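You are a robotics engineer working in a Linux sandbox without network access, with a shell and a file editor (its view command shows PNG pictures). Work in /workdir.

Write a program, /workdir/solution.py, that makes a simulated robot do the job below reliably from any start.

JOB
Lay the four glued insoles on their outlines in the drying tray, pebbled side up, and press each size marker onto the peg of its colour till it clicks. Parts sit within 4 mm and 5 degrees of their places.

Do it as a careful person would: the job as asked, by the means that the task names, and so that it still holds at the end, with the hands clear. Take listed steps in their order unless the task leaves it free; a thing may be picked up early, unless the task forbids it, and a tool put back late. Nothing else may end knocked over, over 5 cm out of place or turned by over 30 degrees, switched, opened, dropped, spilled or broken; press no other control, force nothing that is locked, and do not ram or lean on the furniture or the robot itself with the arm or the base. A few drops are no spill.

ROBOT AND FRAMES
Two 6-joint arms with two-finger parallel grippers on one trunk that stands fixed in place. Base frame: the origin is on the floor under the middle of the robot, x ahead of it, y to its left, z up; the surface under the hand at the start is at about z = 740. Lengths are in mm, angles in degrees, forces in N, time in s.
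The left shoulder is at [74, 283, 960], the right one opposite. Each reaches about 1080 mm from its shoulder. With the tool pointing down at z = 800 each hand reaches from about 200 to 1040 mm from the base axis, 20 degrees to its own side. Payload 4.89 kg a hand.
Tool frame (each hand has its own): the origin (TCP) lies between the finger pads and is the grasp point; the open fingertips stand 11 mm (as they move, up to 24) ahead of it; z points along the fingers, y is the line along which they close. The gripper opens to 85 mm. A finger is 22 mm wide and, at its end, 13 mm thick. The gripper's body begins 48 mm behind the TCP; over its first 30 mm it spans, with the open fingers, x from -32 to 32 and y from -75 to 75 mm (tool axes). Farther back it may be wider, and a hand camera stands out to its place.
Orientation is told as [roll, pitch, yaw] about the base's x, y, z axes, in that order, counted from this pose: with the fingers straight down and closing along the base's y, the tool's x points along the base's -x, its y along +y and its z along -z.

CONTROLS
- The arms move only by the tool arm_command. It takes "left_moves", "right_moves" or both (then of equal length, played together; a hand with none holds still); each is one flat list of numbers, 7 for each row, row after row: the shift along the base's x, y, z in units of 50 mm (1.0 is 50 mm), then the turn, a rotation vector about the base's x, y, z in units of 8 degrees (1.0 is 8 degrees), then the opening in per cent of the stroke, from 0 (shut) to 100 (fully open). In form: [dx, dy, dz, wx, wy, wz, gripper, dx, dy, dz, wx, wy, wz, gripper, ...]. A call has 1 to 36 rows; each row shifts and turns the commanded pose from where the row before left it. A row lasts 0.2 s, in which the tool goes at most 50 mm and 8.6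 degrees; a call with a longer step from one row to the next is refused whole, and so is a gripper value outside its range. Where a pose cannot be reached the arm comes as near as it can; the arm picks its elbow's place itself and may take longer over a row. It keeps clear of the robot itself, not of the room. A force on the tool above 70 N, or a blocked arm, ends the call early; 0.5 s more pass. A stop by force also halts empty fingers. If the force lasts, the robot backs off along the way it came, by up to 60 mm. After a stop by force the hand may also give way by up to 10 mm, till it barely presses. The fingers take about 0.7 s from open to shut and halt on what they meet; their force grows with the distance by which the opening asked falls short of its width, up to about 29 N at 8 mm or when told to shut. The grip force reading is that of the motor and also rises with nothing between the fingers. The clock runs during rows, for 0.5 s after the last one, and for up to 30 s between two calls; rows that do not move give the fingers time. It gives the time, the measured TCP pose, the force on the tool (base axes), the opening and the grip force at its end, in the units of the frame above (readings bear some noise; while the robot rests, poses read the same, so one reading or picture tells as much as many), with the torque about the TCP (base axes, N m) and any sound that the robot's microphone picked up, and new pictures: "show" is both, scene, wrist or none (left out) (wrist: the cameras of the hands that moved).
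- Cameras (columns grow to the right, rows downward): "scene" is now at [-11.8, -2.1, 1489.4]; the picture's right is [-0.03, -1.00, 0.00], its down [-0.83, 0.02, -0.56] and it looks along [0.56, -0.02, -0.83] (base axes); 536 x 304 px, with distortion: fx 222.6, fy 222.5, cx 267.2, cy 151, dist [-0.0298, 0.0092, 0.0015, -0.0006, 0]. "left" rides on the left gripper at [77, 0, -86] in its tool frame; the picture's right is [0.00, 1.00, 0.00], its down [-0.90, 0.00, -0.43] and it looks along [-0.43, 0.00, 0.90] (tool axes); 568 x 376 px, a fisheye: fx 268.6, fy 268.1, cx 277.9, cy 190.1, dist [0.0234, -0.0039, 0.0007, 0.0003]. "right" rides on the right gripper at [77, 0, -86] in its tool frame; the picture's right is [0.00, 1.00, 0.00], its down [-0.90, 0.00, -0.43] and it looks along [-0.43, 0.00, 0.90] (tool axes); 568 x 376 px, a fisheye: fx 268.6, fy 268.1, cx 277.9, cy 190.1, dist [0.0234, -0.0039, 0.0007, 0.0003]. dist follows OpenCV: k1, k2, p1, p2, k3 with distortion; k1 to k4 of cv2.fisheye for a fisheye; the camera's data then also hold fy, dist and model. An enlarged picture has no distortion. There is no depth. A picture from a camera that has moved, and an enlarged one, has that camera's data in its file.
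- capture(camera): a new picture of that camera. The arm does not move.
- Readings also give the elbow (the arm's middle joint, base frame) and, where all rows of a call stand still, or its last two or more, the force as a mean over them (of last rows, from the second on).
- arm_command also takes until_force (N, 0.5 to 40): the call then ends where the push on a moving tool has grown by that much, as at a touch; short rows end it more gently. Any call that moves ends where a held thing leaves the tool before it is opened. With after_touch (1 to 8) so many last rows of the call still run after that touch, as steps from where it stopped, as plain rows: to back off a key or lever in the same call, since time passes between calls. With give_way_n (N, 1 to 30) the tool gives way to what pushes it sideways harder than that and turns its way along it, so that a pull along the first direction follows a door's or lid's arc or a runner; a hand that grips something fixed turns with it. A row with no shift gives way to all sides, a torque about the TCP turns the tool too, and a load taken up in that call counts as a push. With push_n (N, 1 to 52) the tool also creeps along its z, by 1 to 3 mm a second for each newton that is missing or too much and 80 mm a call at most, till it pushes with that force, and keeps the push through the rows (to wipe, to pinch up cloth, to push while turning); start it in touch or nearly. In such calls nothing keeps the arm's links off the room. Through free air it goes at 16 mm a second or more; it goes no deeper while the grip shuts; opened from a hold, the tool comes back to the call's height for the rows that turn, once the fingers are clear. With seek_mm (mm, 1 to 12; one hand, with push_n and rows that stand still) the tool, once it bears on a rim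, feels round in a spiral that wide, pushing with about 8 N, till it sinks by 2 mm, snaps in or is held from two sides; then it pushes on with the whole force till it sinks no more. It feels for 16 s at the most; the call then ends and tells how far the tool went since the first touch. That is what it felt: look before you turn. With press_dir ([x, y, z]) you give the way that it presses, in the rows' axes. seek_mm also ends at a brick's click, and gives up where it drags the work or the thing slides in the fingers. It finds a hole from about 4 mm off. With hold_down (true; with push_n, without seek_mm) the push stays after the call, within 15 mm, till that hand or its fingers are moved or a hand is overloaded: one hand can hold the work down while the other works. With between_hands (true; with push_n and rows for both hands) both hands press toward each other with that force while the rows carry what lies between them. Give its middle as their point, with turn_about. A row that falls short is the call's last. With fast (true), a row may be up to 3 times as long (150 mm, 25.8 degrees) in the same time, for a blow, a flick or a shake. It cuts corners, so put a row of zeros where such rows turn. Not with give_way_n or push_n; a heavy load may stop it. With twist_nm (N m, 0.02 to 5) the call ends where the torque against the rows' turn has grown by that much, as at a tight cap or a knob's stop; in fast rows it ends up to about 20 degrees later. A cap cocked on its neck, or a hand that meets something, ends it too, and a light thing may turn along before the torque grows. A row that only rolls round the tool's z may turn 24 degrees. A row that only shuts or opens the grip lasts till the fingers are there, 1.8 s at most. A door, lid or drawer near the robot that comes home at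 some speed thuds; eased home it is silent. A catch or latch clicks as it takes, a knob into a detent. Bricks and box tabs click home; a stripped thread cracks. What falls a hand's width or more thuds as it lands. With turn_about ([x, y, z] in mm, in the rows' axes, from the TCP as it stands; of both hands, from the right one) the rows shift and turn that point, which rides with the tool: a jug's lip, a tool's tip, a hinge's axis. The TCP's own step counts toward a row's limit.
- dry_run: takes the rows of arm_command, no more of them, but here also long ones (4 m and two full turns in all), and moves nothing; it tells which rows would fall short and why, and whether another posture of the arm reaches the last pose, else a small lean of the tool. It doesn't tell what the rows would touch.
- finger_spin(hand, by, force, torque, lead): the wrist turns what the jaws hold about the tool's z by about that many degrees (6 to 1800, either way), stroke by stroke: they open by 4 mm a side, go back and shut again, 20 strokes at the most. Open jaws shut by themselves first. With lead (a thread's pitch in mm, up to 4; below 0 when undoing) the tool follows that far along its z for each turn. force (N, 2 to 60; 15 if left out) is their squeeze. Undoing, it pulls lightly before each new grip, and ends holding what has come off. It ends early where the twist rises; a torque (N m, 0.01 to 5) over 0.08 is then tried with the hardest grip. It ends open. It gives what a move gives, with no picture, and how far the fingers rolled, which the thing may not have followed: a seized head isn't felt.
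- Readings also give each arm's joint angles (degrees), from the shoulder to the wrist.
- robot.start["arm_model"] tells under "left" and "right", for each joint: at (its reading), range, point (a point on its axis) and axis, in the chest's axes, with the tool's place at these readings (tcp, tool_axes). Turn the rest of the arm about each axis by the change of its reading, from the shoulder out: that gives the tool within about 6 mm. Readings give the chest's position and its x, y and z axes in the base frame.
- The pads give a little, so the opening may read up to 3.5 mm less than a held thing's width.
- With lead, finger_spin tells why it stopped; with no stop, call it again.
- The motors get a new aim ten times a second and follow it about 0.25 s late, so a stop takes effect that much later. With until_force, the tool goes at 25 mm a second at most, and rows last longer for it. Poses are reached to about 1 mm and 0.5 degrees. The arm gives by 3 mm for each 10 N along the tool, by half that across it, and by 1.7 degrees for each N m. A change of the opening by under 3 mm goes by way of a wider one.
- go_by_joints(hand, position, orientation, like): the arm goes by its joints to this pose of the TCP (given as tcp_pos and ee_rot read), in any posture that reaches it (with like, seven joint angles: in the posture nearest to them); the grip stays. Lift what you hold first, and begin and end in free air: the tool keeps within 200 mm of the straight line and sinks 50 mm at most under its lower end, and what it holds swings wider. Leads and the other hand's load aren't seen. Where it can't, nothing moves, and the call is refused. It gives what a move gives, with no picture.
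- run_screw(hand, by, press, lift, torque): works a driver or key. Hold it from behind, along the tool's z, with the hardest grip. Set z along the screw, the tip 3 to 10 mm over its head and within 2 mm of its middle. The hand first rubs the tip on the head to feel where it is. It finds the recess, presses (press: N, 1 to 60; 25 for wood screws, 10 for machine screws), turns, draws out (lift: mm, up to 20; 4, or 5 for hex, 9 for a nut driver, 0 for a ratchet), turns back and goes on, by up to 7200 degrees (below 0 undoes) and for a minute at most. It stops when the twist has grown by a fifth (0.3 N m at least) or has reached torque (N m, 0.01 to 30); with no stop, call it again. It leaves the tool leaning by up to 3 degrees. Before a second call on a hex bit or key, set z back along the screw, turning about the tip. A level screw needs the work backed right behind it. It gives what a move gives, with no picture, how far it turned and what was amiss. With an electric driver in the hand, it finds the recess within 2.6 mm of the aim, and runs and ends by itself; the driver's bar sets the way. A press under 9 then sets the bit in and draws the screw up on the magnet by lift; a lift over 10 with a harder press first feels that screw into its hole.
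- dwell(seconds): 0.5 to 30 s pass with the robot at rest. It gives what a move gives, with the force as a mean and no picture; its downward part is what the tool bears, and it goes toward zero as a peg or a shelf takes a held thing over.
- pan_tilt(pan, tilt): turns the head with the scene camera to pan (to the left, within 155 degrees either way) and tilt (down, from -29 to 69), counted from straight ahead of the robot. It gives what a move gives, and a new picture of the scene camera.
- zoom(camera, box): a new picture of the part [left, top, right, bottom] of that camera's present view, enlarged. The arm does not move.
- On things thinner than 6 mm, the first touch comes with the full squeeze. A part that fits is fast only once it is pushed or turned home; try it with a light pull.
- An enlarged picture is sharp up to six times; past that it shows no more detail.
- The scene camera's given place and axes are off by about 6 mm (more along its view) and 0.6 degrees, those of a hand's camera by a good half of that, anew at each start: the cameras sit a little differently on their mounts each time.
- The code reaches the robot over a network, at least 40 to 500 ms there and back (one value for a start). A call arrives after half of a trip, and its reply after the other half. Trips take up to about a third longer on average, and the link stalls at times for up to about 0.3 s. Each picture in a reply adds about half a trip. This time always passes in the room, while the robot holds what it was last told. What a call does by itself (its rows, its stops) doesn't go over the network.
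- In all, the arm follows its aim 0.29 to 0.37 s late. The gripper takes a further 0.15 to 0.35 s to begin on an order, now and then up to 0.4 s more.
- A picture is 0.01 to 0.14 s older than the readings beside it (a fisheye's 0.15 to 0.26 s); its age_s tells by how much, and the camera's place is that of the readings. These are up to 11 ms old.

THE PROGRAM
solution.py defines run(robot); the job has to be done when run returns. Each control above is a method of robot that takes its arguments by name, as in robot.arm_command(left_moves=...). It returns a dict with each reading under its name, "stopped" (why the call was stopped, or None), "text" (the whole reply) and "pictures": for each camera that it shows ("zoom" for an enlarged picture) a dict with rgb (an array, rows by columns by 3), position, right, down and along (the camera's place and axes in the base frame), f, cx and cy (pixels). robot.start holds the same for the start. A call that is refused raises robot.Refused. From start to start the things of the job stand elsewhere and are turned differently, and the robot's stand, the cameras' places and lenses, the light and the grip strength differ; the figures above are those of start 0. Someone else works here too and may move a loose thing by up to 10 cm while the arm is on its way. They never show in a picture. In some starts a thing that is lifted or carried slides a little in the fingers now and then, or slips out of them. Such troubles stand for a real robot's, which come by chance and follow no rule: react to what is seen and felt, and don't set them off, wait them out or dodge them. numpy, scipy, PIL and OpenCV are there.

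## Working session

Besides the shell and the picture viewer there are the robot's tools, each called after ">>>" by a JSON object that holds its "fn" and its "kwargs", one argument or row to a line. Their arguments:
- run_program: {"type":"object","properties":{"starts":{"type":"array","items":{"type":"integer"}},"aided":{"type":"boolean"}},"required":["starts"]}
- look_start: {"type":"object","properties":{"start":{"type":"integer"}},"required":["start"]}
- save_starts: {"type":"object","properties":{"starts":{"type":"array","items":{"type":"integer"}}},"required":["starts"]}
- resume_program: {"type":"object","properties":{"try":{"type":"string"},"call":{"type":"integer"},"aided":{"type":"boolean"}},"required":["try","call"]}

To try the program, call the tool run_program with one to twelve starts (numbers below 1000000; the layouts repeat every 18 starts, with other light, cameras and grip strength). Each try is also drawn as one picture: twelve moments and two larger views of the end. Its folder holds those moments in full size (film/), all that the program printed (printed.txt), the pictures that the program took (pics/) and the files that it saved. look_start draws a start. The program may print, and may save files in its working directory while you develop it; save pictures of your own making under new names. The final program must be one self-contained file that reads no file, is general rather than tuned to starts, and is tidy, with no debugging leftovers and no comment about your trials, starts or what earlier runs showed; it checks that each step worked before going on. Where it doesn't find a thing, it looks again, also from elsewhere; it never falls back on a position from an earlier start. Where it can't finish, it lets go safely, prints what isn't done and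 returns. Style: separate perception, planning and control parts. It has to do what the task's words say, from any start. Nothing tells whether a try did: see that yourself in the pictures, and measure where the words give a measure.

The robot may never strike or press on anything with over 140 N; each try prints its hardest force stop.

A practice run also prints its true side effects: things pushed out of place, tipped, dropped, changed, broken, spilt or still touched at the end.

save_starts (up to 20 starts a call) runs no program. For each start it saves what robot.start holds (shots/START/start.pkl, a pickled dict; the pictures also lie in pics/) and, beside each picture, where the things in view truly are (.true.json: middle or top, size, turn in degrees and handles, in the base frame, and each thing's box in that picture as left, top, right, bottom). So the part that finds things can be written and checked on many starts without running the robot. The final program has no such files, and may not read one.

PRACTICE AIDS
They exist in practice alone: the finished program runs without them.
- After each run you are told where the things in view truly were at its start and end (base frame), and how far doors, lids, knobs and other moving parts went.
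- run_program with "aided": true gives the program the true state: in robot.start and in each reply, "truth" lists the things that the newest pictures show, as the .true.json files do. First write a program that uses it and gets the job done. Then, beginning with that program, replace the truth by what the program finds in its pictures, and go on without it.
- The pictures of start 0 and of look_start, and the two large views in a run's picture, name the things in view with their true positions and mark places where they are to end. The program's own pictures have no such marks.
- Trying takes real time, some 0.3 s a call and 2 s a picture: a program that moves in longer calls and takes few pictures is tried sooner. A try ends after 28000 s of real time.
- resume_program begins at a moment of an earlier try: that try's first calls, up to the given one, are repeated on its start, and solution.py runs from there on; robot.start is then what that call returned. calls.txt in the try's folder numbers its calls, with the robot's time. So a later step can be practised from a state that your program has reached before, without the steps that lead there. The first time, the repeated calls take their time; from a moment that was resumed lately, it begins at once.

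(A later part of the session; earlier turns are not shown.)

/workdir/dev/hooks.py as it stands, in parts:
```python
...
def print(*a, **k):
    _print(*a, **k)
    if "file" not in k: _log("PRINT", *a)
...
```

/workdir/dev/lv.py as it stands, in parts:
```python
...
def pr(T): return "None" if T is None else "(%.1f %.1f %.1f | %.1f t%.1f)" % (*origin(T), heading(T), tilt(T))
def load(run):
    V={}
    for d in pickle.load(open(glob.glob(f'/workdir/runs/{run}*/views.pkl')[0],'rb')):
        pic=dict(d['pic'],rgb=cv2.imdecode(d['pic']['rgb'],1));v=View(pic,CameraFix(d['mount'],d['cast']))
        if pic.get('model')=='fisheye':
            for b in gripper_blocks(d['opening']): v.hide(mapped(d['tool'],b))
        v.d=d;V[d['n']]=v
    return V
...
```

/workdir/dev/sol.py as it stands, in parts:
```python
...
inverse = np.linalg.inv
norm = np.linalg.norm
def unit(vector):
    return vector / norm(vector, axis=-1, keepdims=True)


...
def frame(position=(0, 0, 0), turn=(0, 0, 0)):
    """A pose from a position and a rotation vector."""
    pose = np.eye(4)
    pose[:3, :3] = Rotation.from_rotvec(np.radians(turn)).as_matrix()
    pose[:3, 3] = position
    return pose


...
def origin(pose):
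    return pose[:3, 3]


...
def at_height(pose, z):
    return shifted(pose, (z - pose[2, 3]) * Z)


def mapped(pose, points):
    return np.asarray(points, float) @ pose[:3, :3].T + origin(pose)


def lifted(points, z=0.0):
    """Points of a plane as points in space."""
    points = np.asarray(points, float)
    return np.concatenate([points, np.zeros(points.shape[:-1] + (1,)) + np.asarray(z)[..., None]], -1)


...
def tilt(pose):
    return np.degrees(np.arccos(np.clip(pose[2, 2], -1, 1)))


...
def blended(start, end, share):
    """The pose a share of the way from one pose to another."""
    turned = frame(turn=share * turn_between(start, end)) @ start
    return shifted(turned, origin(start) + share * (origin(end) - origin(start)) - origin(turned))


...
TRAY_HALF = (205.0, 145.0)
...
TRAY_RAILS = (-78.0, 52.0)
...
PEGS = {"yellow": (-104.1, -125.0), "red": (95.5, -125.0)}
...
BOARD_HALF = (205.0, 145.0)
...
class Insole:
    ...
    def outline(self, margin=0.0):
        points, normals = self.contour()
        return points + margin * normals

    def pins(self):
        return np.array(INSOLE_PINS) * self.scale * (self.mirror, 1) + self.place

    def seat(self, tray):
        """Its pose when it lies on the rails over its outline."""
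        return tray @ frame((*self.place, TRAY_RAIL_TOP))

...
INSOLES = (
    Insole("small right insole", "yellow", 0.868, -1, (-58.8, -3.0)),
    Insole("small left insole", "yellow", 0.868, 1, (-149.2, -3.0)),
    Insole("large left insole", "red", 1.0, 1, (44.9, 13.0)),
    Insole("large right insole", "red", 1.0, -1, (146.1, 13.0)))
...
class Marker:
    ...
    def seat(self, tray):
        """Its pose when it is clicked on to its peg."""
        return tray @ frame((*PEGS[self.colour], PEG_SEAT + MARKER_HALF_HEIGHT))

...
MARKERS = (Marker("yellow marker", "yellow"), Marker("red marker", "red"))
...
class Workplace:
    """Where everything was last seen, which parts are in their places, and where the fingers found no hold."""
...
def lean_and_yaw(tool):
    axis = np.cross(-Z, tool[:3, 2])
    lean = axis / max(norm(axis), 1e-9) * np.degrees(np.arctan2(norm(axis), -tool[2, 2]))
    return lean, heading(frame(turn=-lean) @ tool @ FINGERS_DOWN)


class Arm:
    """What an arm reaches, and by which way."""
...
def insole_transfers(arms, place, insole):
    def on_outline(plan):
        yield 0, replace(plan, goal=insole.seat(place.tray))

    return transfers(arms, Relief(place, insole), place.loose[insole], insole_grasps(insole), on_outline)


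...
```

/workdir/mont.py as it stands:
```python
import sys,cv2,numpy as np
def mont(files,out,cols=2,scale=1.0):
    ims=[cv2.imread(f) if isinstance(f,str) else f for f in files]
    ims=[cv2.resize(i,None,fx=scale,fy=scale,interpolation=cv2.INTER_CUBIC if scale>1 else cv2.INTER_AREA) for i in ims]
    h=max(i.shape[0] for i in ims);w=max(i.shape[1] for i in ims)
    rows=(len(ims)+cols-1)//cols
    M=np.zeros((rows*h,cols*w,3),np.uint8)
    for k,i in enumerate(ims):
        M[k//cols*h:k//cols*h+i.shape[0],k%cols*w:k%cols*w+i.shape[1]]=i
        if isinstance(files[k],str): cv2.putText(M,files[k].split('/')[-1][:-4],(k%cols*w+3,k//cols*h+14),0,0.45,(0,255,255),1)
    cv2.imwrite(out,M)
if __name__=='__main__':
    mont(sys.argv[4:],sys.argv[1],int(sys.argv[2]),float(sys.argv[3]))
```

View /workdir/pics/a.png

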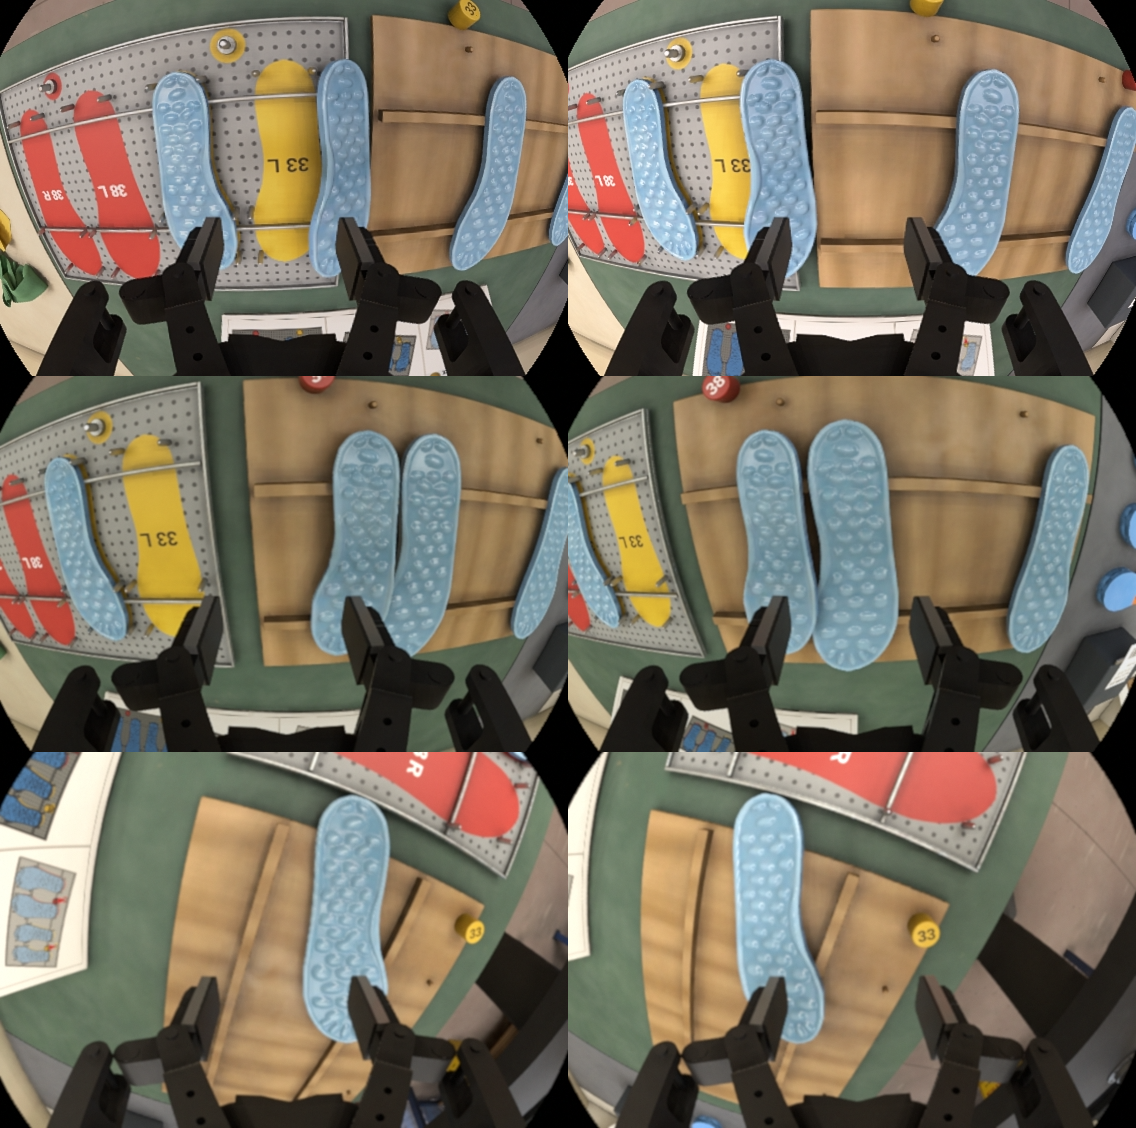

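```bash
cd /workdir/dev; cat > dropins.py <<'E'
from lv import *
import json, mujoco
def layout(s):
    st=pickle.load(open(f'/workdir/shots/{s}/start.pkl','rb')); T={}
    for f in glob.glob(f'/workdir/shots/{s}/pics/*.true.json'):
        j=json.load(open(f))
        for t in (j if isinstance(j,list) else j['things']): T[(t['name'],tuple(np.round(t['centre'])))]=t
    g=lambda n:[t for t in T.values() if t['name']==n]
    tr=g('drying tray')[0]; bo=g('insole board')[0]
    place=Workplace(tray=frame((*tr['centre'][:2],746),tr['yaw']*Z),board=frame((*bo['centre'][:2],748),bo['yaw']*Z))
    for i in INSOLES: t=g(i.name)[0]; place.loose[i]=frame((*t['centre'][:2],760),t['yaw']*Z)
    for m,t in zip(MARKERS,g('size marker')): place.loose[m]=frame(t['centre'])
    return st,place
def model(place,k):
    G=[];A=[]
    def q(P): x,y,z,w=Rotation.from_matrix(P[:3,:3]).as_quat(); return f'pos="{P[0,3]/1e3} {P[1,3]/1e3} {P[2,3]/1e3}" quat="{w} {x} {y} {z}"'
    def box(P,c,h,z0,z1): G.append(f'<geom type="box" size="{h[0]/1e3} {h[1]/1e3} {(z1-z0)/2e3}" {q(P@frame((*c,(z0+z1)/2)))}/>')
    def cyl(P,c,r,z0,z1): G.append(f'<geom type="cylinder" size="{r/1e3} {(z1-z0)/2e3}" {q(P@frame((*c,(z0+z1)/2)))}/>')
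    B,T=place.board,place.tray
    box(B,(0,0),BOARD_HALF,-8,0)
    for y in (-75,55): box(B,(0,y),(205,5),0,12)
    for c in ((-103,-125),(103,-125)): cyl(B,c,4,0,12)
    box(T,(0,0),TRAY_HALF,-6,0)
    for s in (1,-1): box(T,(0,s*143),(205,2),0,5); box(T,(s*203,0),(2,145),0,5)
    for y in TRAY_RAILS: box(T,(0,y),(205,2),0,7)
    body=''
    for n,i in enumerate(INSOLES):
        for p in i.pins(): cyl(T,p,2.5,0,21)
        o=i.outline()[::3]; P=frame() if n==k else i.seat(T) if n<k else place.loose[i]
        for j,(a,b) in enumerate(((-130,-25),(-35,25),(15,130))):
            pts=o[(o[:,1]>a)&(o[:,1]<b)]; v=np.vstack([mapped(P,lifted(pts,z)) for z in (0,8)])/1e3
            A.append(f'<mesh name="m{n}{j}" vertex="{" ".join(map(str,v.ravel()))}"/>'); g=f'<geom type="mesh" mesh="m{n}{j}" density="250"/>'
            if n==k: body+=g
            else: G.append(g)
    for p in PEGS.values(): cyl(T,p,9,0,6); cyl(T,p,3,0,20)
    return mujoco.MjModel.from_xml_string(f'<mujoco><option timestep="0.001" cone="elliptic"/><default><geom friction="0.7 0.002 0.0004" solref="0.004 0.8"/></default><asset>{"".join(A)}</asset><worldbody><geom type="plane" size="2 2 .1" pos="0 0 .74"/>{"".join(G)}<body><freejoint/>{body}</body></worldbody></mujoco>')
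if __name__=='__main__':
    rng=np.random.default_rng(0); out=[]
    for s in range(18):
        st,place=layout(s)
        for k,i in enumerate(INSOLES):
            m=model(place,k); d=mujoco.MjData(m); a,b=at_height(place.loose[i],800),at_height(i.seat(place.tray),800); L=norm(origin(b-a))
            for _ in range(6):
                P=blended(a,b,min(rng.uniform(20,300)/L,1)); mujoco.mj_resetData(m,d)
                d.qpos[:]=(*origin(P)/1e3,*np.roll(Rotation.from_matrix(P[:3,:3]).as_quat(),1)); d.qvel[:]=(*(unit(origin(b-a))*rng.uniform(0,120)+rng.normal(0,20,3))/1e3,*rng.normal(0,1,3)); mujoco.mj_step(m,d,1500)
                P=frame(d.qpos[:3]*1e3); P[:3,:3]=Rotation.from_quat(np.roll(d.qpos[3:],-1)).as_matrix(); out.append((s,k,P))
    pickle.dump(out,open('drops_i.pkl','wb'))
    print(len(out),np.histogram([tilt(P) for *_,P in out],[0,2,7,12,18,25,35,60,181])[0])
E
cat > t_dropi.py <<'E'
from dropins import *
out=pickle.load(open('drops_i.pkl','rb')); part,n=map(int,sys.argv[1:3]); only=[int(a) for a in sys.argv[3:]]
def tl(T): l,y=lean_and_yaw(T); return '(%.0f %.0f %.0f y%.0f l%.0f,%.0f)'%(*origin(T),y,*l[:2])
bad=[]; res=Counter()
for j,(s,k,P) in enumerate(out):
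    if j%n!=part or (only and j not in only): continue
    st,place=layout(s); i=INSOLES[k]; place.homes={x:inverse(place.board)@place.loose[x] for x in INSOLES}
    for x in INSOLES[:k]: place.done.add(x); del place.loose[x]
    place.loose[i]=P; arms=[(0,Arm('right',st)),(3,Arm('left',st))]; t0=time.time()
    p=next(insole_transfers(arms,place,i),None); res[k,p and p.to_seat]+=1
    if p is None: bad.append(j)
    if p is None or only: print(j,s,i.name[:8],pr(P),'tray',mapped(inverse(place.tray),origin(P))[:2].round(),'board',mapped(inverse(place.board),origin(P))[:2].round(),p and (p.arm.name,tl(p.pick),'w%.1f o%.1f'%(p.grasp.width,p.grasp.opening),origin(p.grasp.tool).round()),'%.1f'%(time.time()-t0),flush=True)
print('no plan:',len(bad),*bad,sorted(res.items(),key=str))
E
export OMP_NUM_THREADS=1 OPENBLAS_NUM_THREADS=1; python3 dropins.py; (timeout 450 python3 t_dropi.py 0 2 > d0.txt & timeout 450 python3 t_dropi.py 1 2 > d1.txt; wait); head -24 d0.txt | cut -c1-130; tail -qn1 d0.txt d1.txt
```

```text
432 [260  40  68  37  17   7   3   0]
86 3 large le (481.4 -129.2 758.7 | -80.4 t7.8) tray [-219.   12.] board [214.  16.] None 0.5
88 3 large le (481.8 -165.0 763.4 | -88.7 t25.2) tray [-183.   13.] board [250.  17.] None 0.5
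148 6 small ri (584.9 -58.4 760.1 | -95.5 t40.3) tray [-199.   -7.] board [243.  20.] None 0.5
194 8 small ri (545.2 -124.8 761.8 | -101.2 t44.4) tray [-197.   16.] board [245.   1.] None 0.6
230 9 large le (632.3 -164.5 764.2 | -89.8 t25.2) tray [-181.   15.] board [250.  17.] None 0.6
246 10 small le (526.5 -41.9 760.0 | -86.3 t0.1) tray [-313.   12.] board [124. -13.] None 0.6
322 13 small le (563.7 -56.9 760.8 | -95.0 t39.0) tray [-198.   -1.] board [242.  -1.] None 0.6
358 14 large ri (519.9 -46.2 754.3 | -166.5 t7.4) tray [411. -10.] board [81.  5.] None 0.5
364 15 small ri (600.5 -89.7 760.0 | -75.2 t0.1) tray [257. -26.] board [190.  17.] None 0.9
380 15 large ri (579.8 61.5 754.7 | -23.0 t6.2) tray [408.  -6.] board [39. -1.] None 0.3
398 16 large le (441.5 -158.5 759.8 | -93.8 t29.3) tray [-193.   16.] board [244.  27.] None 0.3
no plan: 11 86 88 148 194 230 246 322 358 364 380 398 [((0, None), 3), ((0, True), 51), ((1, None), 2), ((1, True), 52), ((2, None
no plan: 11 86 88 148 194 230 246 322 358 364 380 398 [((0, None), 3), ((0, True), 51), ((1, None), 2), ((1, True), 52), ((2, None), 4), ((2, True), 50), ((3, None), 2), ((3, True), 52)]
no plan: 7 33 137 251 253 359 363 379 [((0, None), 1), ((0, True), 53), ((1, None), 2), ((1, True), 52), ((2, None), 2), ((2, True), 52), ((3, None), 2), ((3, True), 52)]
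```

```bash
cd /workdir/dev; ls; wc -l p*.py; cat build.sh; cat p0_head.py
```

```text
K.npy
a1.py
a2.py
a3.py
a4.py
a5.py
a6.py
a7.py
bak1
bak2
bak3
bak4
base.py
build.sh
cal0.pkl
cam.py
clean_v1.py
d0.txt
d1.txt
dots.pkl
drop.py
drop_ins.py
dropins.py
drops.pkl
drops_i.pkl
dropsim.py
e1.py
e2.py
e3.py
e_now.py
e_tidy.py
ed.py
exp.py
fix0.pkl
hooks.py
leaf.py
lv.py
mosaic.png
outl.pkl
p0_head.py
p1_perception.py
p2_planning.py
p3_control.py
resume.py
short.py
sol.py
t1.py
t_a.py
t_b.py
t_c.py
t_d.py
t_drop.py
t_dropi.py
t_e.py
t_f.py
t_head.py
t_insp.py
t_letter.py
t_mark.py
t_mask.py
t_num.py
t_perc.py
t_plan.py
t_red.py
t_red2.py
t_sil.py
t_stack.py
t_tray.py
t_v.py
  255 p0_head.py
  618 p1_perception.py
  397 p2_planning.py
  681 p3_control.py
 1951 total
#!/bin/bash
cd /workdir/dev
python3 - "$@" <<'P'
import sys
parts=[open(f).read().strip('\n') for f in ('p0_head.py','p1_perception.py','p2_planning.py','p3_control.py')]
src='\n\n\n'.join(parts)+'\n'
open('sol.py','w').write(src)
open('../solution.py','w').write(src+''.join('\n\n'+open(f).read() for f in sys.argv[1:]))
P
python3 -m pyflakes sol.py 2>/dev/null; python3 -c "import sol"
"""Lay four glued insoles on their outlines in the drying tray, then click the size markers onto their pegs.

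The order is the leaflet's: small insoles, large insoles, markers. Lengths are in mm, angles in degrees,
and poses are 4x4 frames in the robot's base axes.
"""
import heapq
from collections import Counter
from copy import copy
from dataclasses import dataclass, field, replace
from functools import lru_cache
from itertools import chain, count, islice, product

import cv2
import numpy as np
from scipy import ndimage
from scipy.interpolate import CubicSpline
from scipy.optimize import least_squares
from scipy.spatial.transform import Rotation


class Setback(Exception):
    """A step did not work; the hand has to get clear, and the step may be tried again."""


# ======================================================================================================
# Geometry
# ======================================================================================================

X, Y, Z = np.eye(3)
inverse = np.linalg.inv
norm = np.linalg.norm


def unit(vector):
    return vector / norm(vector, axis=-1, keepdims=True)


def wrapped(degrees):
    return (degrees + 180) % 360 - 180


def frame(position=(0, 0, 0), turn=(0, 0, 0)):
    """A pose from a position and a rotation vector."""
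    pose = np.eye(4)
    pose[:3, :3] = Rotation.from_rotvec(np.radians(turn)).as_matrix()
    pose[:3, 3] = position
    return pose


def frame_of_axes(position, x, y, z):
    pose = frame(position)
    pose[:3, :3] = Rotation.from_matrix(np.column_stack([x, y, z])).as_matrix()
    return pose


def origin(pose):
    return pose[:3, 3]


def shifted(pose, offset):
    return frame(offset) @ pose


def at_height(pose, z):
    return shifted(pose, (z - pose[2, 3]) * Z)


def mapped(pose, points):
    return np.asarray(points, float) @ pose[:3, :3].T + origin(pose)


def lifted(points, z=0.0):
    """Points of a plane as points in space."""
    points = np.asarray(points, float)
    return np.concatenate([points, np.zeros(points.shape[:-1] + (1,)) + np.asarray(z)[..., None]], -1)


def heading(pose):
    return np.degrees(np.arctan2(pose[1, 0], pose[0, 0]))


def tilt(pose):
    return np.degrees(np.arccos(np.clip(pose[2, 2], -1, 1)))


def turn_between(start, end):
    return Rotation.from_matrix(end[:3, :3] @ start[:3, :3].T).as_rotvec(degrees=True)


def blended(start, end, share):
    """The pose a share of the way from one pose to another."""
    turned = frame(turn=share * turn_between(start, end)) @ start
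    return shifted(turned, origin(start) + share * (origin(end) - origin(start)) - origin(turned))


def is_near(first, second, distance, angle):
    return norm(origin(first) - origin(second)) <= distance and norm(turn_between(first, second)) <= angle


def rectangle(half_x, half_y, centre=(0, 0)):
    return np.array([[-1, -1], [1, -1], [1, 1], [-1, 1]]) * (half_x, half_y) + np.asarray(centre, float)


def circle(radius, centre=(0, 0), corners=48):
    angles = np.linspace(0, 2 * np.pi, corners, endpoint=False)
    return radius * np.column_stack([np.cos(angles), np.sin(angles)]) + centre


def grid(*axes):
    return np.stack(np.meshgrid(*axes, indexing="ij"), -1)


def box_surface(low, high, step):
    """Points on the faces of a box."""
    points = grid(*[np.linspace(a, b, int(np.ceil(abs(b - a) / step)) + 1) for a, b in zip(low, high)])
    return points[(np.isclose(points, low) | np.isclose(points, high)).any(-1)]


def fill(canvas, cells, value):
    """Paint a polygon given in the canvas's own (row, column) indices."""
    cv2.fillPoly(canvas, [np.round(cells[:, ::-1] * 16).astype(np.int32)], value, shift=4)


# ======================================================================================================
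# Shapes of the parts and of the hand
# ======================================================================================================

NOMINAL_TABLE_Z = 740.0

# Insole frame: the middle of its underside, y toward the toe. The knots outline the large left one.
INSOLE_KNOTS = [
    (2.6, -120.1), (12.2, -116.7), (20.1, -109.6), (24.9, -100.4), (27.7, -90.1), (27.9, -71.4),
    (26.2, -50.7), (24.0, -30.0), (24.7, -9.4), (28.7, 11.1), (36.0, 30.6), (40.8, 50.6),
    (41.1, 71.2), (38.5, 89.7), (34.6, 99.6), (29.7, 108.8), (21.8, 115.8), (12.5, 119.9),
    (2.4, 119.6), (-7.0, 115.8), (-15.7, 110.0), (-22.9, 102.1), (-28.9, 93.2), (-35.2, 79.9),
    (-40.4, 60.0), (-41.4, 39.4), (-40.0, 18.9), (-37.0, -1.6), (-34.5, -22.4), (-32.6, -43.2),
    (-31.5, -64.0), (-30.2, -84.8), (-28.0, -96.8), (-23.7, -106.5), (-16.9, -114.6), (-7.7, -119.4)]
INSOLE_PINS = [(-27.6, 103.6), (37.6, 103.6), (-45.9, 38.5), (42.9, 38.5), (-27.1, -110.0), (24.9, -110.0)]
INSOLE_EDGE_HEIGHT = 7.2
INSOLE_HEIGHT = 9.0

# Tray frame: the middle of its floor, x from the yellow pair to the red pair, y toward the toes.
TRAY_HALF = (205.0, 145.0)
TRAY_FLOOR = 6.0
TRAY_RIM_TOP = 11.0
TRAY_RAIL_TOP = 7.0
TRAY_RAILS = (-78.0, 52.0)
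TRAY_PIN_TOP = 21.0
TRAY_DOT_PITCH = 12.0
PEGS = {"yellow": (-104.1, -125.0), "red": (95.5, -125.0)}
PEG_DISC_RADIUS = 15.0
PEG_SEAT = 6.0
PEG_TOP = 20.0
MARKER_LANE = -119.0

# Board frame: the middle of its upper face. It looks the same from both ends, so its rails and dowels
# are listed for both.
BOARD_HALF = (205.0, 145.0)
BOARD_THICKNESS = 8.0
BOARD_RAILS = (-75.0, -55.0, 55.0, 75.0)
BOARD_DOWELS = list(product((-103.0, 103.0), (-125.0, 125.0)))
BOARD_RAIL_TOP = 12.0

# Marker frame: its middle, z toward the numbered end.
MARKER_RADIUS = 12.0
MARKER_HALF_HEIGHT = 11.0
MARKER_RIMS = np.vstack([lifted(circle(radius), z) for radius, z in ((12, -11), (12, 9.8), (10.9, 11))])
MARKER_SKIN = np.vstack([lifted(circle(12), z) for z in np.linspace(-11, 9.8, 12)]
                        + [lifted(circle(radius), z) for radius in np.linspace(1, 10.9, 6) for z in (-11, 11)])


@dataclass(frozen=True)
class Insole:
    name: str
    colour: str
    scale: float
    mirror: int
    place: tuple

    @lru_cache
    def contour(self, corners=144):
        """Points round the edge and their outward normals."""
        knots = np.array(INSOLE_KNOTS + INSOLE_KNOTS[:1])
        spline = CubicSpline(np.linspace(0, 1, len(knots)), knots, bc_type="periodic")
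        steps = np.arange(corners) / corners
        flip = np.array([self.mirror, 1])
        return spline(steps) * self.scale * flip, unit(spline(steps, 1)[:, ::-1] * (1, -1)) * flip

    def outline(self, margin=0.0):
        points, normals = self.contour()
        return points + margin * normals

    def pins(self):
        return np.array(INSOLE_PINS) * self.scale * (self.mirror, 1) + self.place

    def seat(self, tray):
        """Its pose when it lies on the rails over its outline."""
        return tray @ frame((*self.place, TRAY_RAIL_TOP))

    def body(self):
        return np.vstack([lifted(self.outline(), z) for z in (0, INSOLE_HEIGHT)])


INSOLES = (
    Insole("small right insole", "yellow", 0.868, -1, (-58.8, -3.0)),
    Insole("small left insole", "yellow", 0.868, 1, (-149.2, -3.0)),
    Insole("large left insole", "red", 1.0, 1, (44.9, 13.0)),
    Insole("large right insole", "red", 1.0, -1, (146.1, 13.0)))


@dataclass(frozen=True)
class Marker:
    name: str
    colour: str

    def seat(self, tray):
        """Its pose when it is clicked on to its peg."""
        return tray @ frame((*PEGS[self.colour], PEG_SEAT + MARKER_HALF_HEIGHT))

    def body(self):
        return MARKER_RIMS


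MARKERS = (Marker("yellow marker", "yellow"), Marker("red marker", "red"))


STROKE = 85.0
FINGER_HALF_WIDTH = 11.0
FINGER_THICKNESS = 13.0
FINGERS_DOWN = frame(turn=180 * Y)
HAND_BODY = np.vstack([
    box_surface((-20, -75, -48), (20, 75, -14), 10),
    box_surface((-40, -75, -150), (40, 75, -48), 15),
    box_surface((50, -35, -120), (105, 35, -68), 15),
    box_surface((-65, -65, -300), (65, 65, -150), 25)])


def tip_reach(opening):
    """How far the fingertips stand ahead of the TCP."""
    return float(np.interp(opening, (0, 24, 40, 52, 62, 72, 85), (23.9, 24.0, 22.5, 20.6, 18.5, 15.5, 10.9)))


def finger_points(opening, step=3.0):
    tip = tip_reach(opening)
    points = box_surface((-FINGER_HALF_WIDTH, opening / 2, tip - 38),
                         (FINGER_HALF_WIDTH, opening / 2 + FINGER_THICKNESS, tip), step)
    return [points, points * (1, -1, 1)]


def gripper_blocks(opening):
    """Convex pieces that cover what a hand camera sees of its own gripper."""
    knuckle = box_surface((-13, opening / 2 - 2, -50), (13, opening / 2 + 30, tip_reach(opening) - 39), 10)
    link = box_surface((-16, 34, -70), (16, 72, -36), 10)
    palm = box_surface((-30, -45, -75), (30, 45, -63), 10)
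    return finger_points(opening, 8) + [part * (1, side, 1) for part in (knuckle, link) for side in (1, -1)] + [palm]
```

```bash
cd /workdir/dev; cat p2_planning.py
```

```text
# ======================================================================================================
# Planning
# ======================================================================================================

def prism_round(points, top):
    return lifted(cv2.convexHull(np.float32(points[:, :2]))[:, 0], top)


@dataclass
class Workplace:
    """Where everything was last seen, which parts are in their places, and where the fingers found no hold."""
    table_z: float = NOMINAL_TABLE_Z
    tray: np.ndarray = None
    board: np.ndarray = None
    loose: dict = field(default_factory=dict)
    done: set = field(default_factory=set)
    clicked: set = field(default_factory=set)
    shunned: list = field(default_factory=list)

    def pose_of(self, part):
        return part.seat(self.tray) if part in self.done else self.loose.get(part)

    def laid(self):
        return [insole for insole in INSOLES if insole in self.done]

    def work_order(self):
        """The insoles, then the markers: first the one for the farther peg, so that neither passes over the other."""
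        return [*INSOLES, *sorted(MARKERS, key=lambda marker: -norm(origin(marker.seat(self.tray) - self.board)))]

    def board_spots(self):
        """Free points between the board's rails, from where a marker cannot roll off the table; nearest first."""
        spots = [spot for spot in mapped(self.board, np.outer(range(-150, 151, 75), X))
                 if all(norm(spot - origin(pose)) > 45 for pose in self.loose.values())]
        return sorted(spots, key=lambda spot: norm(spot - origin(self.tray)))

    def move_board(self, board):
        """Take a new pose for the board; the loose parts keep their places beside it."""
        if self.board is not None:
            board = board @ frame(turn=180 * Z * (abs(wrapped(heading(board) - heading(self.board))) > 90))
            self.loose = {part: board @ inverse(self.board) @ pose for part, pose in self.loose.items()}
        self.board = board

    def insole_levels(self, point):
        """The heights at which an insole can lie level: on rails, on pins, on the table or on another insole."""
        if (np.abs(mapped(inverse(self.tray), point)[:2]) < TRAY_HALF).all():
            return self.tray[2, 3] + np.array([TRAY_RAIL_TOP, TRAY_PIN_TOP])
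        return [self.table_z, *(self.board[2, 3] + BOARD_RAIL_TOP + np.array([0, INSOLE_HEIGHT]))]

    def shun(self, tool, opening):
        """Keep later grasps from reaching as deep as the fingertips do at a pose."""
        for finger in finger_points(opening):
            tip = mapped(tool, finger[finger[:, 2] > tip_reach(opening) - 1])
            self.shunned.append(prism_round(tip, tip[:, 2].min() + 1))

    def prisms(self, without):
        """Everything on the table but one part, each as the corners of its top."""
        half_x, half_y = TRAY_HALF
        tray = [(rectangle(*TRAY_HALF), 0)]
        tray += [(rectangle(half_x, 2, (0, side * (half_y - 2))), TRAY_RIM_TOP - TRAY_FLOOR) for side in (1, -1)]
        tray += [(rectangle(2, half_y, (side * (half_x - 2), 0)), TRAY_RIM_TOP - TRAY_FLOOR) for side in (1, -1)]
        tray += [(rectangle(half_x, 2, (0, y)), TRAY_RAIL_TOP) for y in TRAY_RAILS]
        tray += [(circle(2.5, pin), TRAY_PIN_TOP) for insole in INSOLES for pin in insole.pins()]
        tray += [(circle(5, peg), PEG_TOP) for peg in PEGS.values()]
        board = [(rectangle(*BOARD_HALF), 0)]
        board += [(rectangle(BOARD_HALF[0], 5, (0, y)), BOARD_RAIL_TOP) for y in BOARD_RAILS]
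        board += [(circle(4, dowel), BOARD_RAIL_TOP) for dowel in BOARD_DOWELS]
        for pose, shapes in ((self.tray, tray), (self.board, board)):
            yield from (mapped(pose, lifted(polygon, top)) for polygon, top in shapes)
        for part in INSOLES + MARKERS:
            if part != without and self.pose_of(part) is not None:
                points = mapped(self.pose_of(part), part.body())
                yield prism_round(points, points[:, 2].max() + (0.5 if part in INSOLES else 4))
        yield from self.shunned


class Relief:
    """The height of everything on the table, to tell how much room the hand has."""
    MARGINS = ((5, 0.0), (3, 0.5), (2, 2.0), (1, 5.0))

    def __init__(self, place, without):
        prisms = sorted(place.prisms(without), key=lambda prism: prism[:, 2].max())
        corners = np.vstack(prisms)[:, :2]
        self.corner = corners.min(0) - 300
        height = np.full((np.ptp(corners, axis=0) + 600).astype(int), place.table_z, np.float32)
        for prism in prisms:
            fill(height, prism[:, :2] - self.corner, prism[:, 2].max())
        # The leaflet stands behind the work, so the hand keeps over a slope there.
        behind = np.arange(len(height)) + self.corner[0] - corners[:, 0].max() - 10
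        height = np.maximum(height, np.float32(place.table_z + np.minimum(1.5 * behind, 280))[:, None])
        self.grown = [cv2.dilate(height, cv2.getStructuringElement(cv2.MORPH_ELLIPSE, (2 * margin + 1,) * 2))
                      + margin * 0.75 for margin, _ in self.MARGINS]

    def crowding(self, tool, width, opening):
        """A cost for the hand at a pose with its fingers between two openings; infinite where it would touch."""
        points = mapped(tool, hand_points(round(width), round(opening)))
        last_cell = np.array(self.grown[0].shape) - 1
        rows, columns = np.clip(np.round(points[:, :2] - self.corner), 0, last_cell).astype(int).T
        return next((cost for grown, (_, cost) in zip(self.grown, self.MARGINS)
                     if (points[:, 2] >= grown[rows, columns]).all()), np.inf)


@lru_cache
def hand_points(width, opening):
    return np.vstack(finger_points(width, 2.5) + finger_points(opening, 2.5) + [HAND_BODY])


# ---- Arms --------------------------------------------------------------------------------------------

def tool_pose(position, yaw, lean=(0, 0, 0)):
    return frame(position, lean) @ frame(turn=yaw * Z) @ FINGERS_DOWN


def lean_and_yaw(tool):
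    axis = np.cross(-Z, tool[:3, 2])
    lean = axis / max(norm(axis), 1e-9) * np.degrees(np.arctan2(norm(axis), -tool[2, 2]))
    return lean, heading(frame(turn=-lean) @ tool @ FINGERS_DOWN)


class Arm:
    """What an arm reaches, and by which way."""
    SIDE_OFFSET, WRIST_LINK, WRIST_TO_TCP = 134.0, 100.0, 242.0
    STRETCH = (178.0, 240.0, 770.0, 803.0)
    OFF_OTHER_SHOULDER = 330.0
    ROLL_LIMIT = 166.0

    def __init__(self, name, start):
        self.name = name
        self.base = np.add(start["chest position"], start["arm_model"][name]["point"][0])
        self.side = np.sign(self.base[1])

    def azimuth(self, point):
        """The direction of the arm's plane when its wrist is over a point."""
        x, y = (point - self.base)[:2]
        return np.degrees(np.arctan2(y, x) + self.side * np.arcsin(min(self.SIDE_OFFSET / np.hypot(x, y), 1)))

    def wrist(self, tool):
        return origin(tool) - self.WRIST_TO_TCP * tool[:3, 2]

    def strain(self, tool):
        """A cost for how near a pose is to the arm's limits; infinite beyond them."""
        wrist, angle = self.wrist(tool), np.radians(self.azimuth(self.wrist(tool)))
        across = np.array([-np.sin(angle), np.cos(angle), 0])
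        link = unit(np.cross(tool[:3, 2], across))
        forearm_end = wrist - self.WRIST_LINK * link
        stretch = norm(np.cross(forearm_end - self.base, across))
        roll = abs(np.degrees(np.arctan2(tool[:3, 1] @ link, tool[:3, 1] @ np.cross(link, tool[:3, 2]))))
        cramped = norm((wrist - self.base)[:2]) < self.SIDE_OFFSET + 25 or forearm_end[2] < NOMINAL_TABLE_Z + 120
        crossed = norm((wrist - self.base * (1, -1, 1))[:2]) < self.OFF_OTHER_SHOULDER
        if cramped or crossed or roll > self.ROLL_LIMIT:
            return np.inf
        return roll / 360 + np.interp(stretch, self.STRETCH, (3, 0, 0, 3), left=np.inf, right=np.inf)

    def viewpoint(self, target, yaw, distance, lean=(0, 0, 0)):
        """A pose with the fingers aimed at a target from a distance, leaning further where reach needs it."""
        outward = np.cross(-Z, unit(lifted((target - self.base)[:2])))
        poses = [(abs(extra) / 10, tool_pose(target, yaw, lean + extra * outward) @ frame(-distance * Z))
                 for extra in range(-32, 33, 8)]
        cost, pose = min(((cost + self.strain(pose), pose) for cost, pose in poses), key=lambda pair: pair[0])
        return pose if np.isfinite(cost) else None

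    def end_views(self, marker):
        """Yaws and leans that turn the hand's camera toward either end of a marker, the handiest first."""
        def view(way):
            way = unit(way * (1, 1, 0) + 1e-6 * X)
            return np.degrees(np.arctan2(-way[1], -way[0])), 25 * np.cross(Z, way)

        views = [view(side * marker[:3, 2]) for side in (1, -1)]
        return sorted(views, key=lambda each: abs(wrapped(each[0] - self.azimuth(origin(marker)))))

    def unwound(self, tool):
        """The tool's lean, and its yaw counted so that the last joint stays inside its range."""
        (lean, yaw), azimuth = lean_and_yaw(tool), self.azimuth(self.wrist(tool))
        return np.append(lean, azimuth + wrapped(yaw - azimuth))

    def sweep(self, start, end, step, pivot=(0, 0, 0)):
        """Legs of poses, each eased in and out, that carry a point of the tool straight to its new place."""
        first, last = [np.append(mapped(tool, pivot), self.unwound(tool)) for tool in (start, end)]
        turn = norm((last - first)[3:6]) + abs((last - first)[6])
        rows = 1.5 * max(norm((last - first)[:3]) / step + turn * norm(pivot) / 57 / step, turn / min(8.0, step / 4))
        legs = int(rows // 30) + 1
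        times = np.linspace(0, 1, int(rows / legs) + 4)[1:]
        for leg in range(legs):
            values = first + np.outer((leg + times ** 2 * (3 - 2 * times)) / legs, last - first)
            yield [tool_pose(v[:3], v[6], v[3:6]) @ frame(-np.asarray(pivot)) for v in values]

    def rest_pose(self):
        position = self.base + (370, self.side * 210, 90)
        return tool_pose(position, self.azimuth(position))


# ---- Grasps and transfers ----------------------------------------------------------------------------

@dataclass
class Grasp:
    """The tool's pose in a part's frame, the width that it shuts on, and its opening on the way in.

    Play is how much narrower the part may come to sit between the pads.
    """
    tool: np.ndarray
    width: float
    opening: float
    play: float = 5.0


@dataclass
class Transfer:
    """A grasp, the tool's pose for taking the part, and the part's pose at the end."""
    grasp: Grasp
    pick: np.ndarray
    arm: Arm = None
    goal: np.ndarray = None
    to_seat: bool = True

    @property
    def place(self):
        return self.goal @ self.grasp.tool


PLANS_TO_TRY = 12
RELEASE_GAP = 8.0
MARKER_ON_ITS_SIDE = frame(turn=90 * Y)


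def pinch_at(contact, yaw, lean, width, depth):
    """The tool's pose, leaning about the line of closing, with the fingertips a depth beyond a point."""
    return tool_pose(contact, yaw) @ frame(turn=lean * Y) @ frame((depth - tip_reach(width)) * Z)


def waist_pinch(insole, station):
    """How flat pads come to rest on an insole's edges round a station: (width, middle, turn)."""
    def pinch(turn):
        pads = frame((0, station, 0), turn * Z)
        edge = mapped(inverse(pads), lifted(insole.contour(1440)[0]))
        across = edge[np.abs(edge[:, 1]) < FINGER_HALF_WIDTH, 0]
        return np.ptp(across), mapped(pads, (across.max() + across.min()) / 2 * X), turn

    return min(map(pinch, np.arange(-15, 15.1, 0.5)), key=lambda result: result[0])


@lru_cache
def insole_grasps(insole):
    """Grasps with their costs, all by the edges and so clear of the glue."""
    grasps = []
    for station in (-31, -21, -43, -55, -67):
        width, middle, turn = waist_pinch(insole, station * insole.scale)
        for yaw, lean, depth, gap in product((90, -90), (0, 8, -8, 15, -15), (3, 1.5, 0, -2, -3.5), (16, 8)):
            cost = abs(station + 31) / 12 + (yaw < 0) / 2 + abs(lean) / 10 + (3 - depth) * 0.6 + (16 - gap) / 4
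            grasps.append((cost, Grasp(pinch_at(middle, yaw + turn, lean, width, depth), width, width + gap)))
    return grasps


def side_grasps(pose):
    """Grasps round a marker with their costs. Unless it stands on an end, the fingers close along its level y."""
    width = 2 * MARKER_RADIUS
    if tilt(pose) < 1:
        choices = product(range(0, 360, 15), (0, 8, -8, 16, -16, 24, -24, 32, -32), (7, 4, 0, -3), (0,), (18, 8))
    elif tilt(pose) > 179:
        choices = product(range(0, 360, 15), (125, 135, 145, -125, -135, -145), (7, 5, 3), (0, -4), (18, 8))
    else:
        choices = product((0, 180), range(-180, 180, 10), (7, 5, 3), (0, 4, -4), (18, 8))
    return [((abs(lean) / 10 if tilt(pose) < 1 else 0) + (7 - depth) * 0.3 + abs(offset) / 10 + (18 - gap) / 5,
             Grasp(pinch_at(offset * Z, yaw, lean, width, depth), width, width + gap))
            for yaw, lean, depth, offset, gap in choices]


def end_grasps():
    """Grasps by both ends of a lying marker, with their costs."""
    width = 2 * MARKER_HALF_HEIGHT
    return [(abs(lean) / 10 + (7 - depth) * 0.3 + (18 - gap) / 5,
             Grasp(inverse(MARKER_ON_ITS_SIDE) @ pinch_at((0, 0, 0), yaw, lean, width, depth), width, width + gap))
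            for yaw, lean, depth, gap in product((90, -90), (0, 15, -15, 30, -30), (7, 4, 1), (18, 8))]


def rescue_grasps(pose):
    """Grasps from any side and off the middle, with their costs, for a marker that has fallen among other things."""
    grasps = []
    for yaw, lean, depth, offset in product(range(0, 360, 15), (0, 15, -15), (7, 4, 2, 0, -3), (0, 4, -4, 8, -8)):
        tool = inverse(pose) @ pinch_at(origin(pose), yaw, lean, 2 * MARKER_RADIUS, depth) @ frame(offset * X)
        x, y, z = mapped(inverse(tool), MARKER_SKIN).T
        on_pads = y[(np.abs(x) < FINGER_HALF_WIDTH - 2) & (z < tip_reach(2 * MARKER_RADIUS) - 2)]
        width = np.ptp(on_pads)
        missed = np.ptp(y) - width
        cost = 3 * missed + (7 - depth) * 0.3 + abs(offset) / 4 + abs(lean) / 15 + (width - 22) / 8
        for gap in (14, 8, 5) if missed < 1.5 else ():
            grasps.append((cost + (14 - gap) / 4, Grasp(tool, width, np.ptp(y) + gap, width - 18)))
    return grasps


def leaning_cost(tool):
    lean = norm(lean_and_yaw(tool)[0])
    return (lean / 35) ** 2 if lean < 62 else np.inf


def cheapest_first(options, *stages):
    """Complete (cost, option) pairs stage by stage; a stage gives the ways to go on and their added costs."""
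    order = count()
    queue = sorted((cost, next(order), 0, option) for cost, option in options)
    while queue:
        cost, _, level, option = heapq.heappop(queue)
        if level == len(stages):
            yield option
            continue
        for extra, successor in stages[level](option):
            if np.isfinite(extra):
                heapq.heappush(queue, (cost + extra, next(order), level + 1, successor))


def varied(plans):
    """The best plans, but no more than two for each arm and lean, since such plans are refused together."""
    kinds = Counter()
    for plan in islice(plans, 400):
        kind = (plan.arm.name, *np.round(lean_and_yaw(plan.place)[0] / 8))
        kinds[kind] += 1
        if kinds[kind] <= 2:
            yield plan


def transfers(arms, relief, pose, grasps, *choose_goal):
    """The ways to take a part from its pose to a goal, the best first. Arms and grasps come with costs."""
    def pick(grasp):
        tool = pose @ grasp.tool
        yield leaning_cost(tool), Transfer(grasp, tool)

    def room_at_pick(plan):
        yield relief.crowding(plan.pick, plan.grasp.width, plan.grasp.opening), plan

    def choose_arm(plan):
        return ((cost + arm.strain(plan.pick), replace(plan, arm=arm)) for cost, arm in arms)

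    def reach_at_place(plan):
        spin = abs(plan.arm.unwound(plan.place)[3] - plan.arm.unwound(plan.pick)[3])
        yield plan.arm.strain(plan.place) + spin / 120, plan

    def room_at_place(plan):
        yield relief.crowding(plan.place, plan.grasp.width, plan.grasp.width + RELEASE_GAP), plan

    plans = cheapest_first(grasps, pick, room_at_pick, choose_arm, *choose_goal, reach_at_place, room_at_place)
    return islice(varied(plans), PLANS_TO_TRY)


def insole_transfers(arms, place, insole):
    def on_outline(plan):
        yield 0, replace(plan, goal=insole.seat(place.tray))

    return transfers(arms, Relief(place, insole), place.loose[insole], insole_grasps(insole), on_outline)


def marker_transfers(arms, place, marker):
    """Ways on to the peg for an upright marker; then ways to set it on the empty board for a new grasp."""
    def on_peg(plan):
        closing = np.degrees(np.arctan2(plan.grasp.tool[1, 1], plan.grasp.tool[0, 1]))
        for end, askew in product((0, 180), (0, 20, -20)):
            yield abs(askew) / 15, replace(plan, goal=marker.seat(place.tray) @ frame(turn=(end + askew - closing) * Z))

    def tipped(plan):
        """Let go a little tipped, it falls upright; held by its lower end, it is first laid on its side."""
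        lean = lean_and_yaw(plan.grasp.tool)[0]
        for tip in (0, 10, 20, 28) if norm(lean) < 105 else (90,):
            goal = frame(turn=-tip * lean / max(norm(lean), 1e-9))
            yield min(tip / 16, 4) ** 2 + leaning_cost(goal @ plan.grasp.tool), replace(plan, goal=goal, to_seat=False)

    def on_board(plan):
        foot = mapped(plan.goal, MARKER_RIMS)[:, 2].min()
        for (rank, spot), yaw in product(enumerate(place.board_spots()), range(0, 360, 45)):
            yield rank / 4, replace(plan, goal=frame(spot - foot * Z, (heading(place.board) + yaw) * Z) @ plan.goal)

    def turned_to(goal):
        return lambda plan: [(0, replace(plan, goal=goal, to_seat=False))]

    pose, relief = place.loose[marker], Relief(place, marker)
    if tilt(pose) < 1:
        yield from transfers(arms, relief, pose, side_grasps(pose), on_peg)
    yield from transfers(arms, relief, pose, side_grasps(pose), tipped, on_board)
    yield from transfers(arms, relief, pose, end_grasps(), turned_to(MARKER_ON_ITS_SIDE), on_board)
    yield from transfers(arms, relief, pose, rescue_grasps(pose), turned_to(shifted(pose, -origin(pose))), on_board)


def marker_refuge(place, tool, held):
    """The tool's pose at which a held marker, turned as it is now, rests on the board."""
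    carried = tool @ held
    foot = np.array([*origin(carried)[:2], mapped(carried, MARKER_RIMS)[:, 2].min()])
    return shifted(tool, place.board_spots()[0] - foot)


def marker_route(place, marker, start):
    """Points from a marker's place to one short of its peg, away from the table's edge and round the glue."""
    route, corners = [], []
    x, y, _ = mapped(inverse(place.board), start)
    if abs(x) < BOARD_HALF[0] and abs(y) > 100:
        route.append(mapped(place.board, (x, np.copysign(100, y), 0)))
    x, y, _ = mapped(inverse(place.tray), route[0] if route else start)
    side = np.copysign(TRAY_HALF[0] + 25, x)
    if abs(x) > TRAY_HALF[0] or y > TRAY_HALF[1]:
        corners = [(side, y), (side, MARKER_LANE)] if y > TRAY_HALF[1] and abs(x) < abs(side) else [(side, MARKER_LANE)]
    if not corners or side * PEGS[marker.colour][0] < 0:
        corners.append((-8, MARKER_LANE))
    return route + list(mapped(place.tray, lifted(corners)))
```

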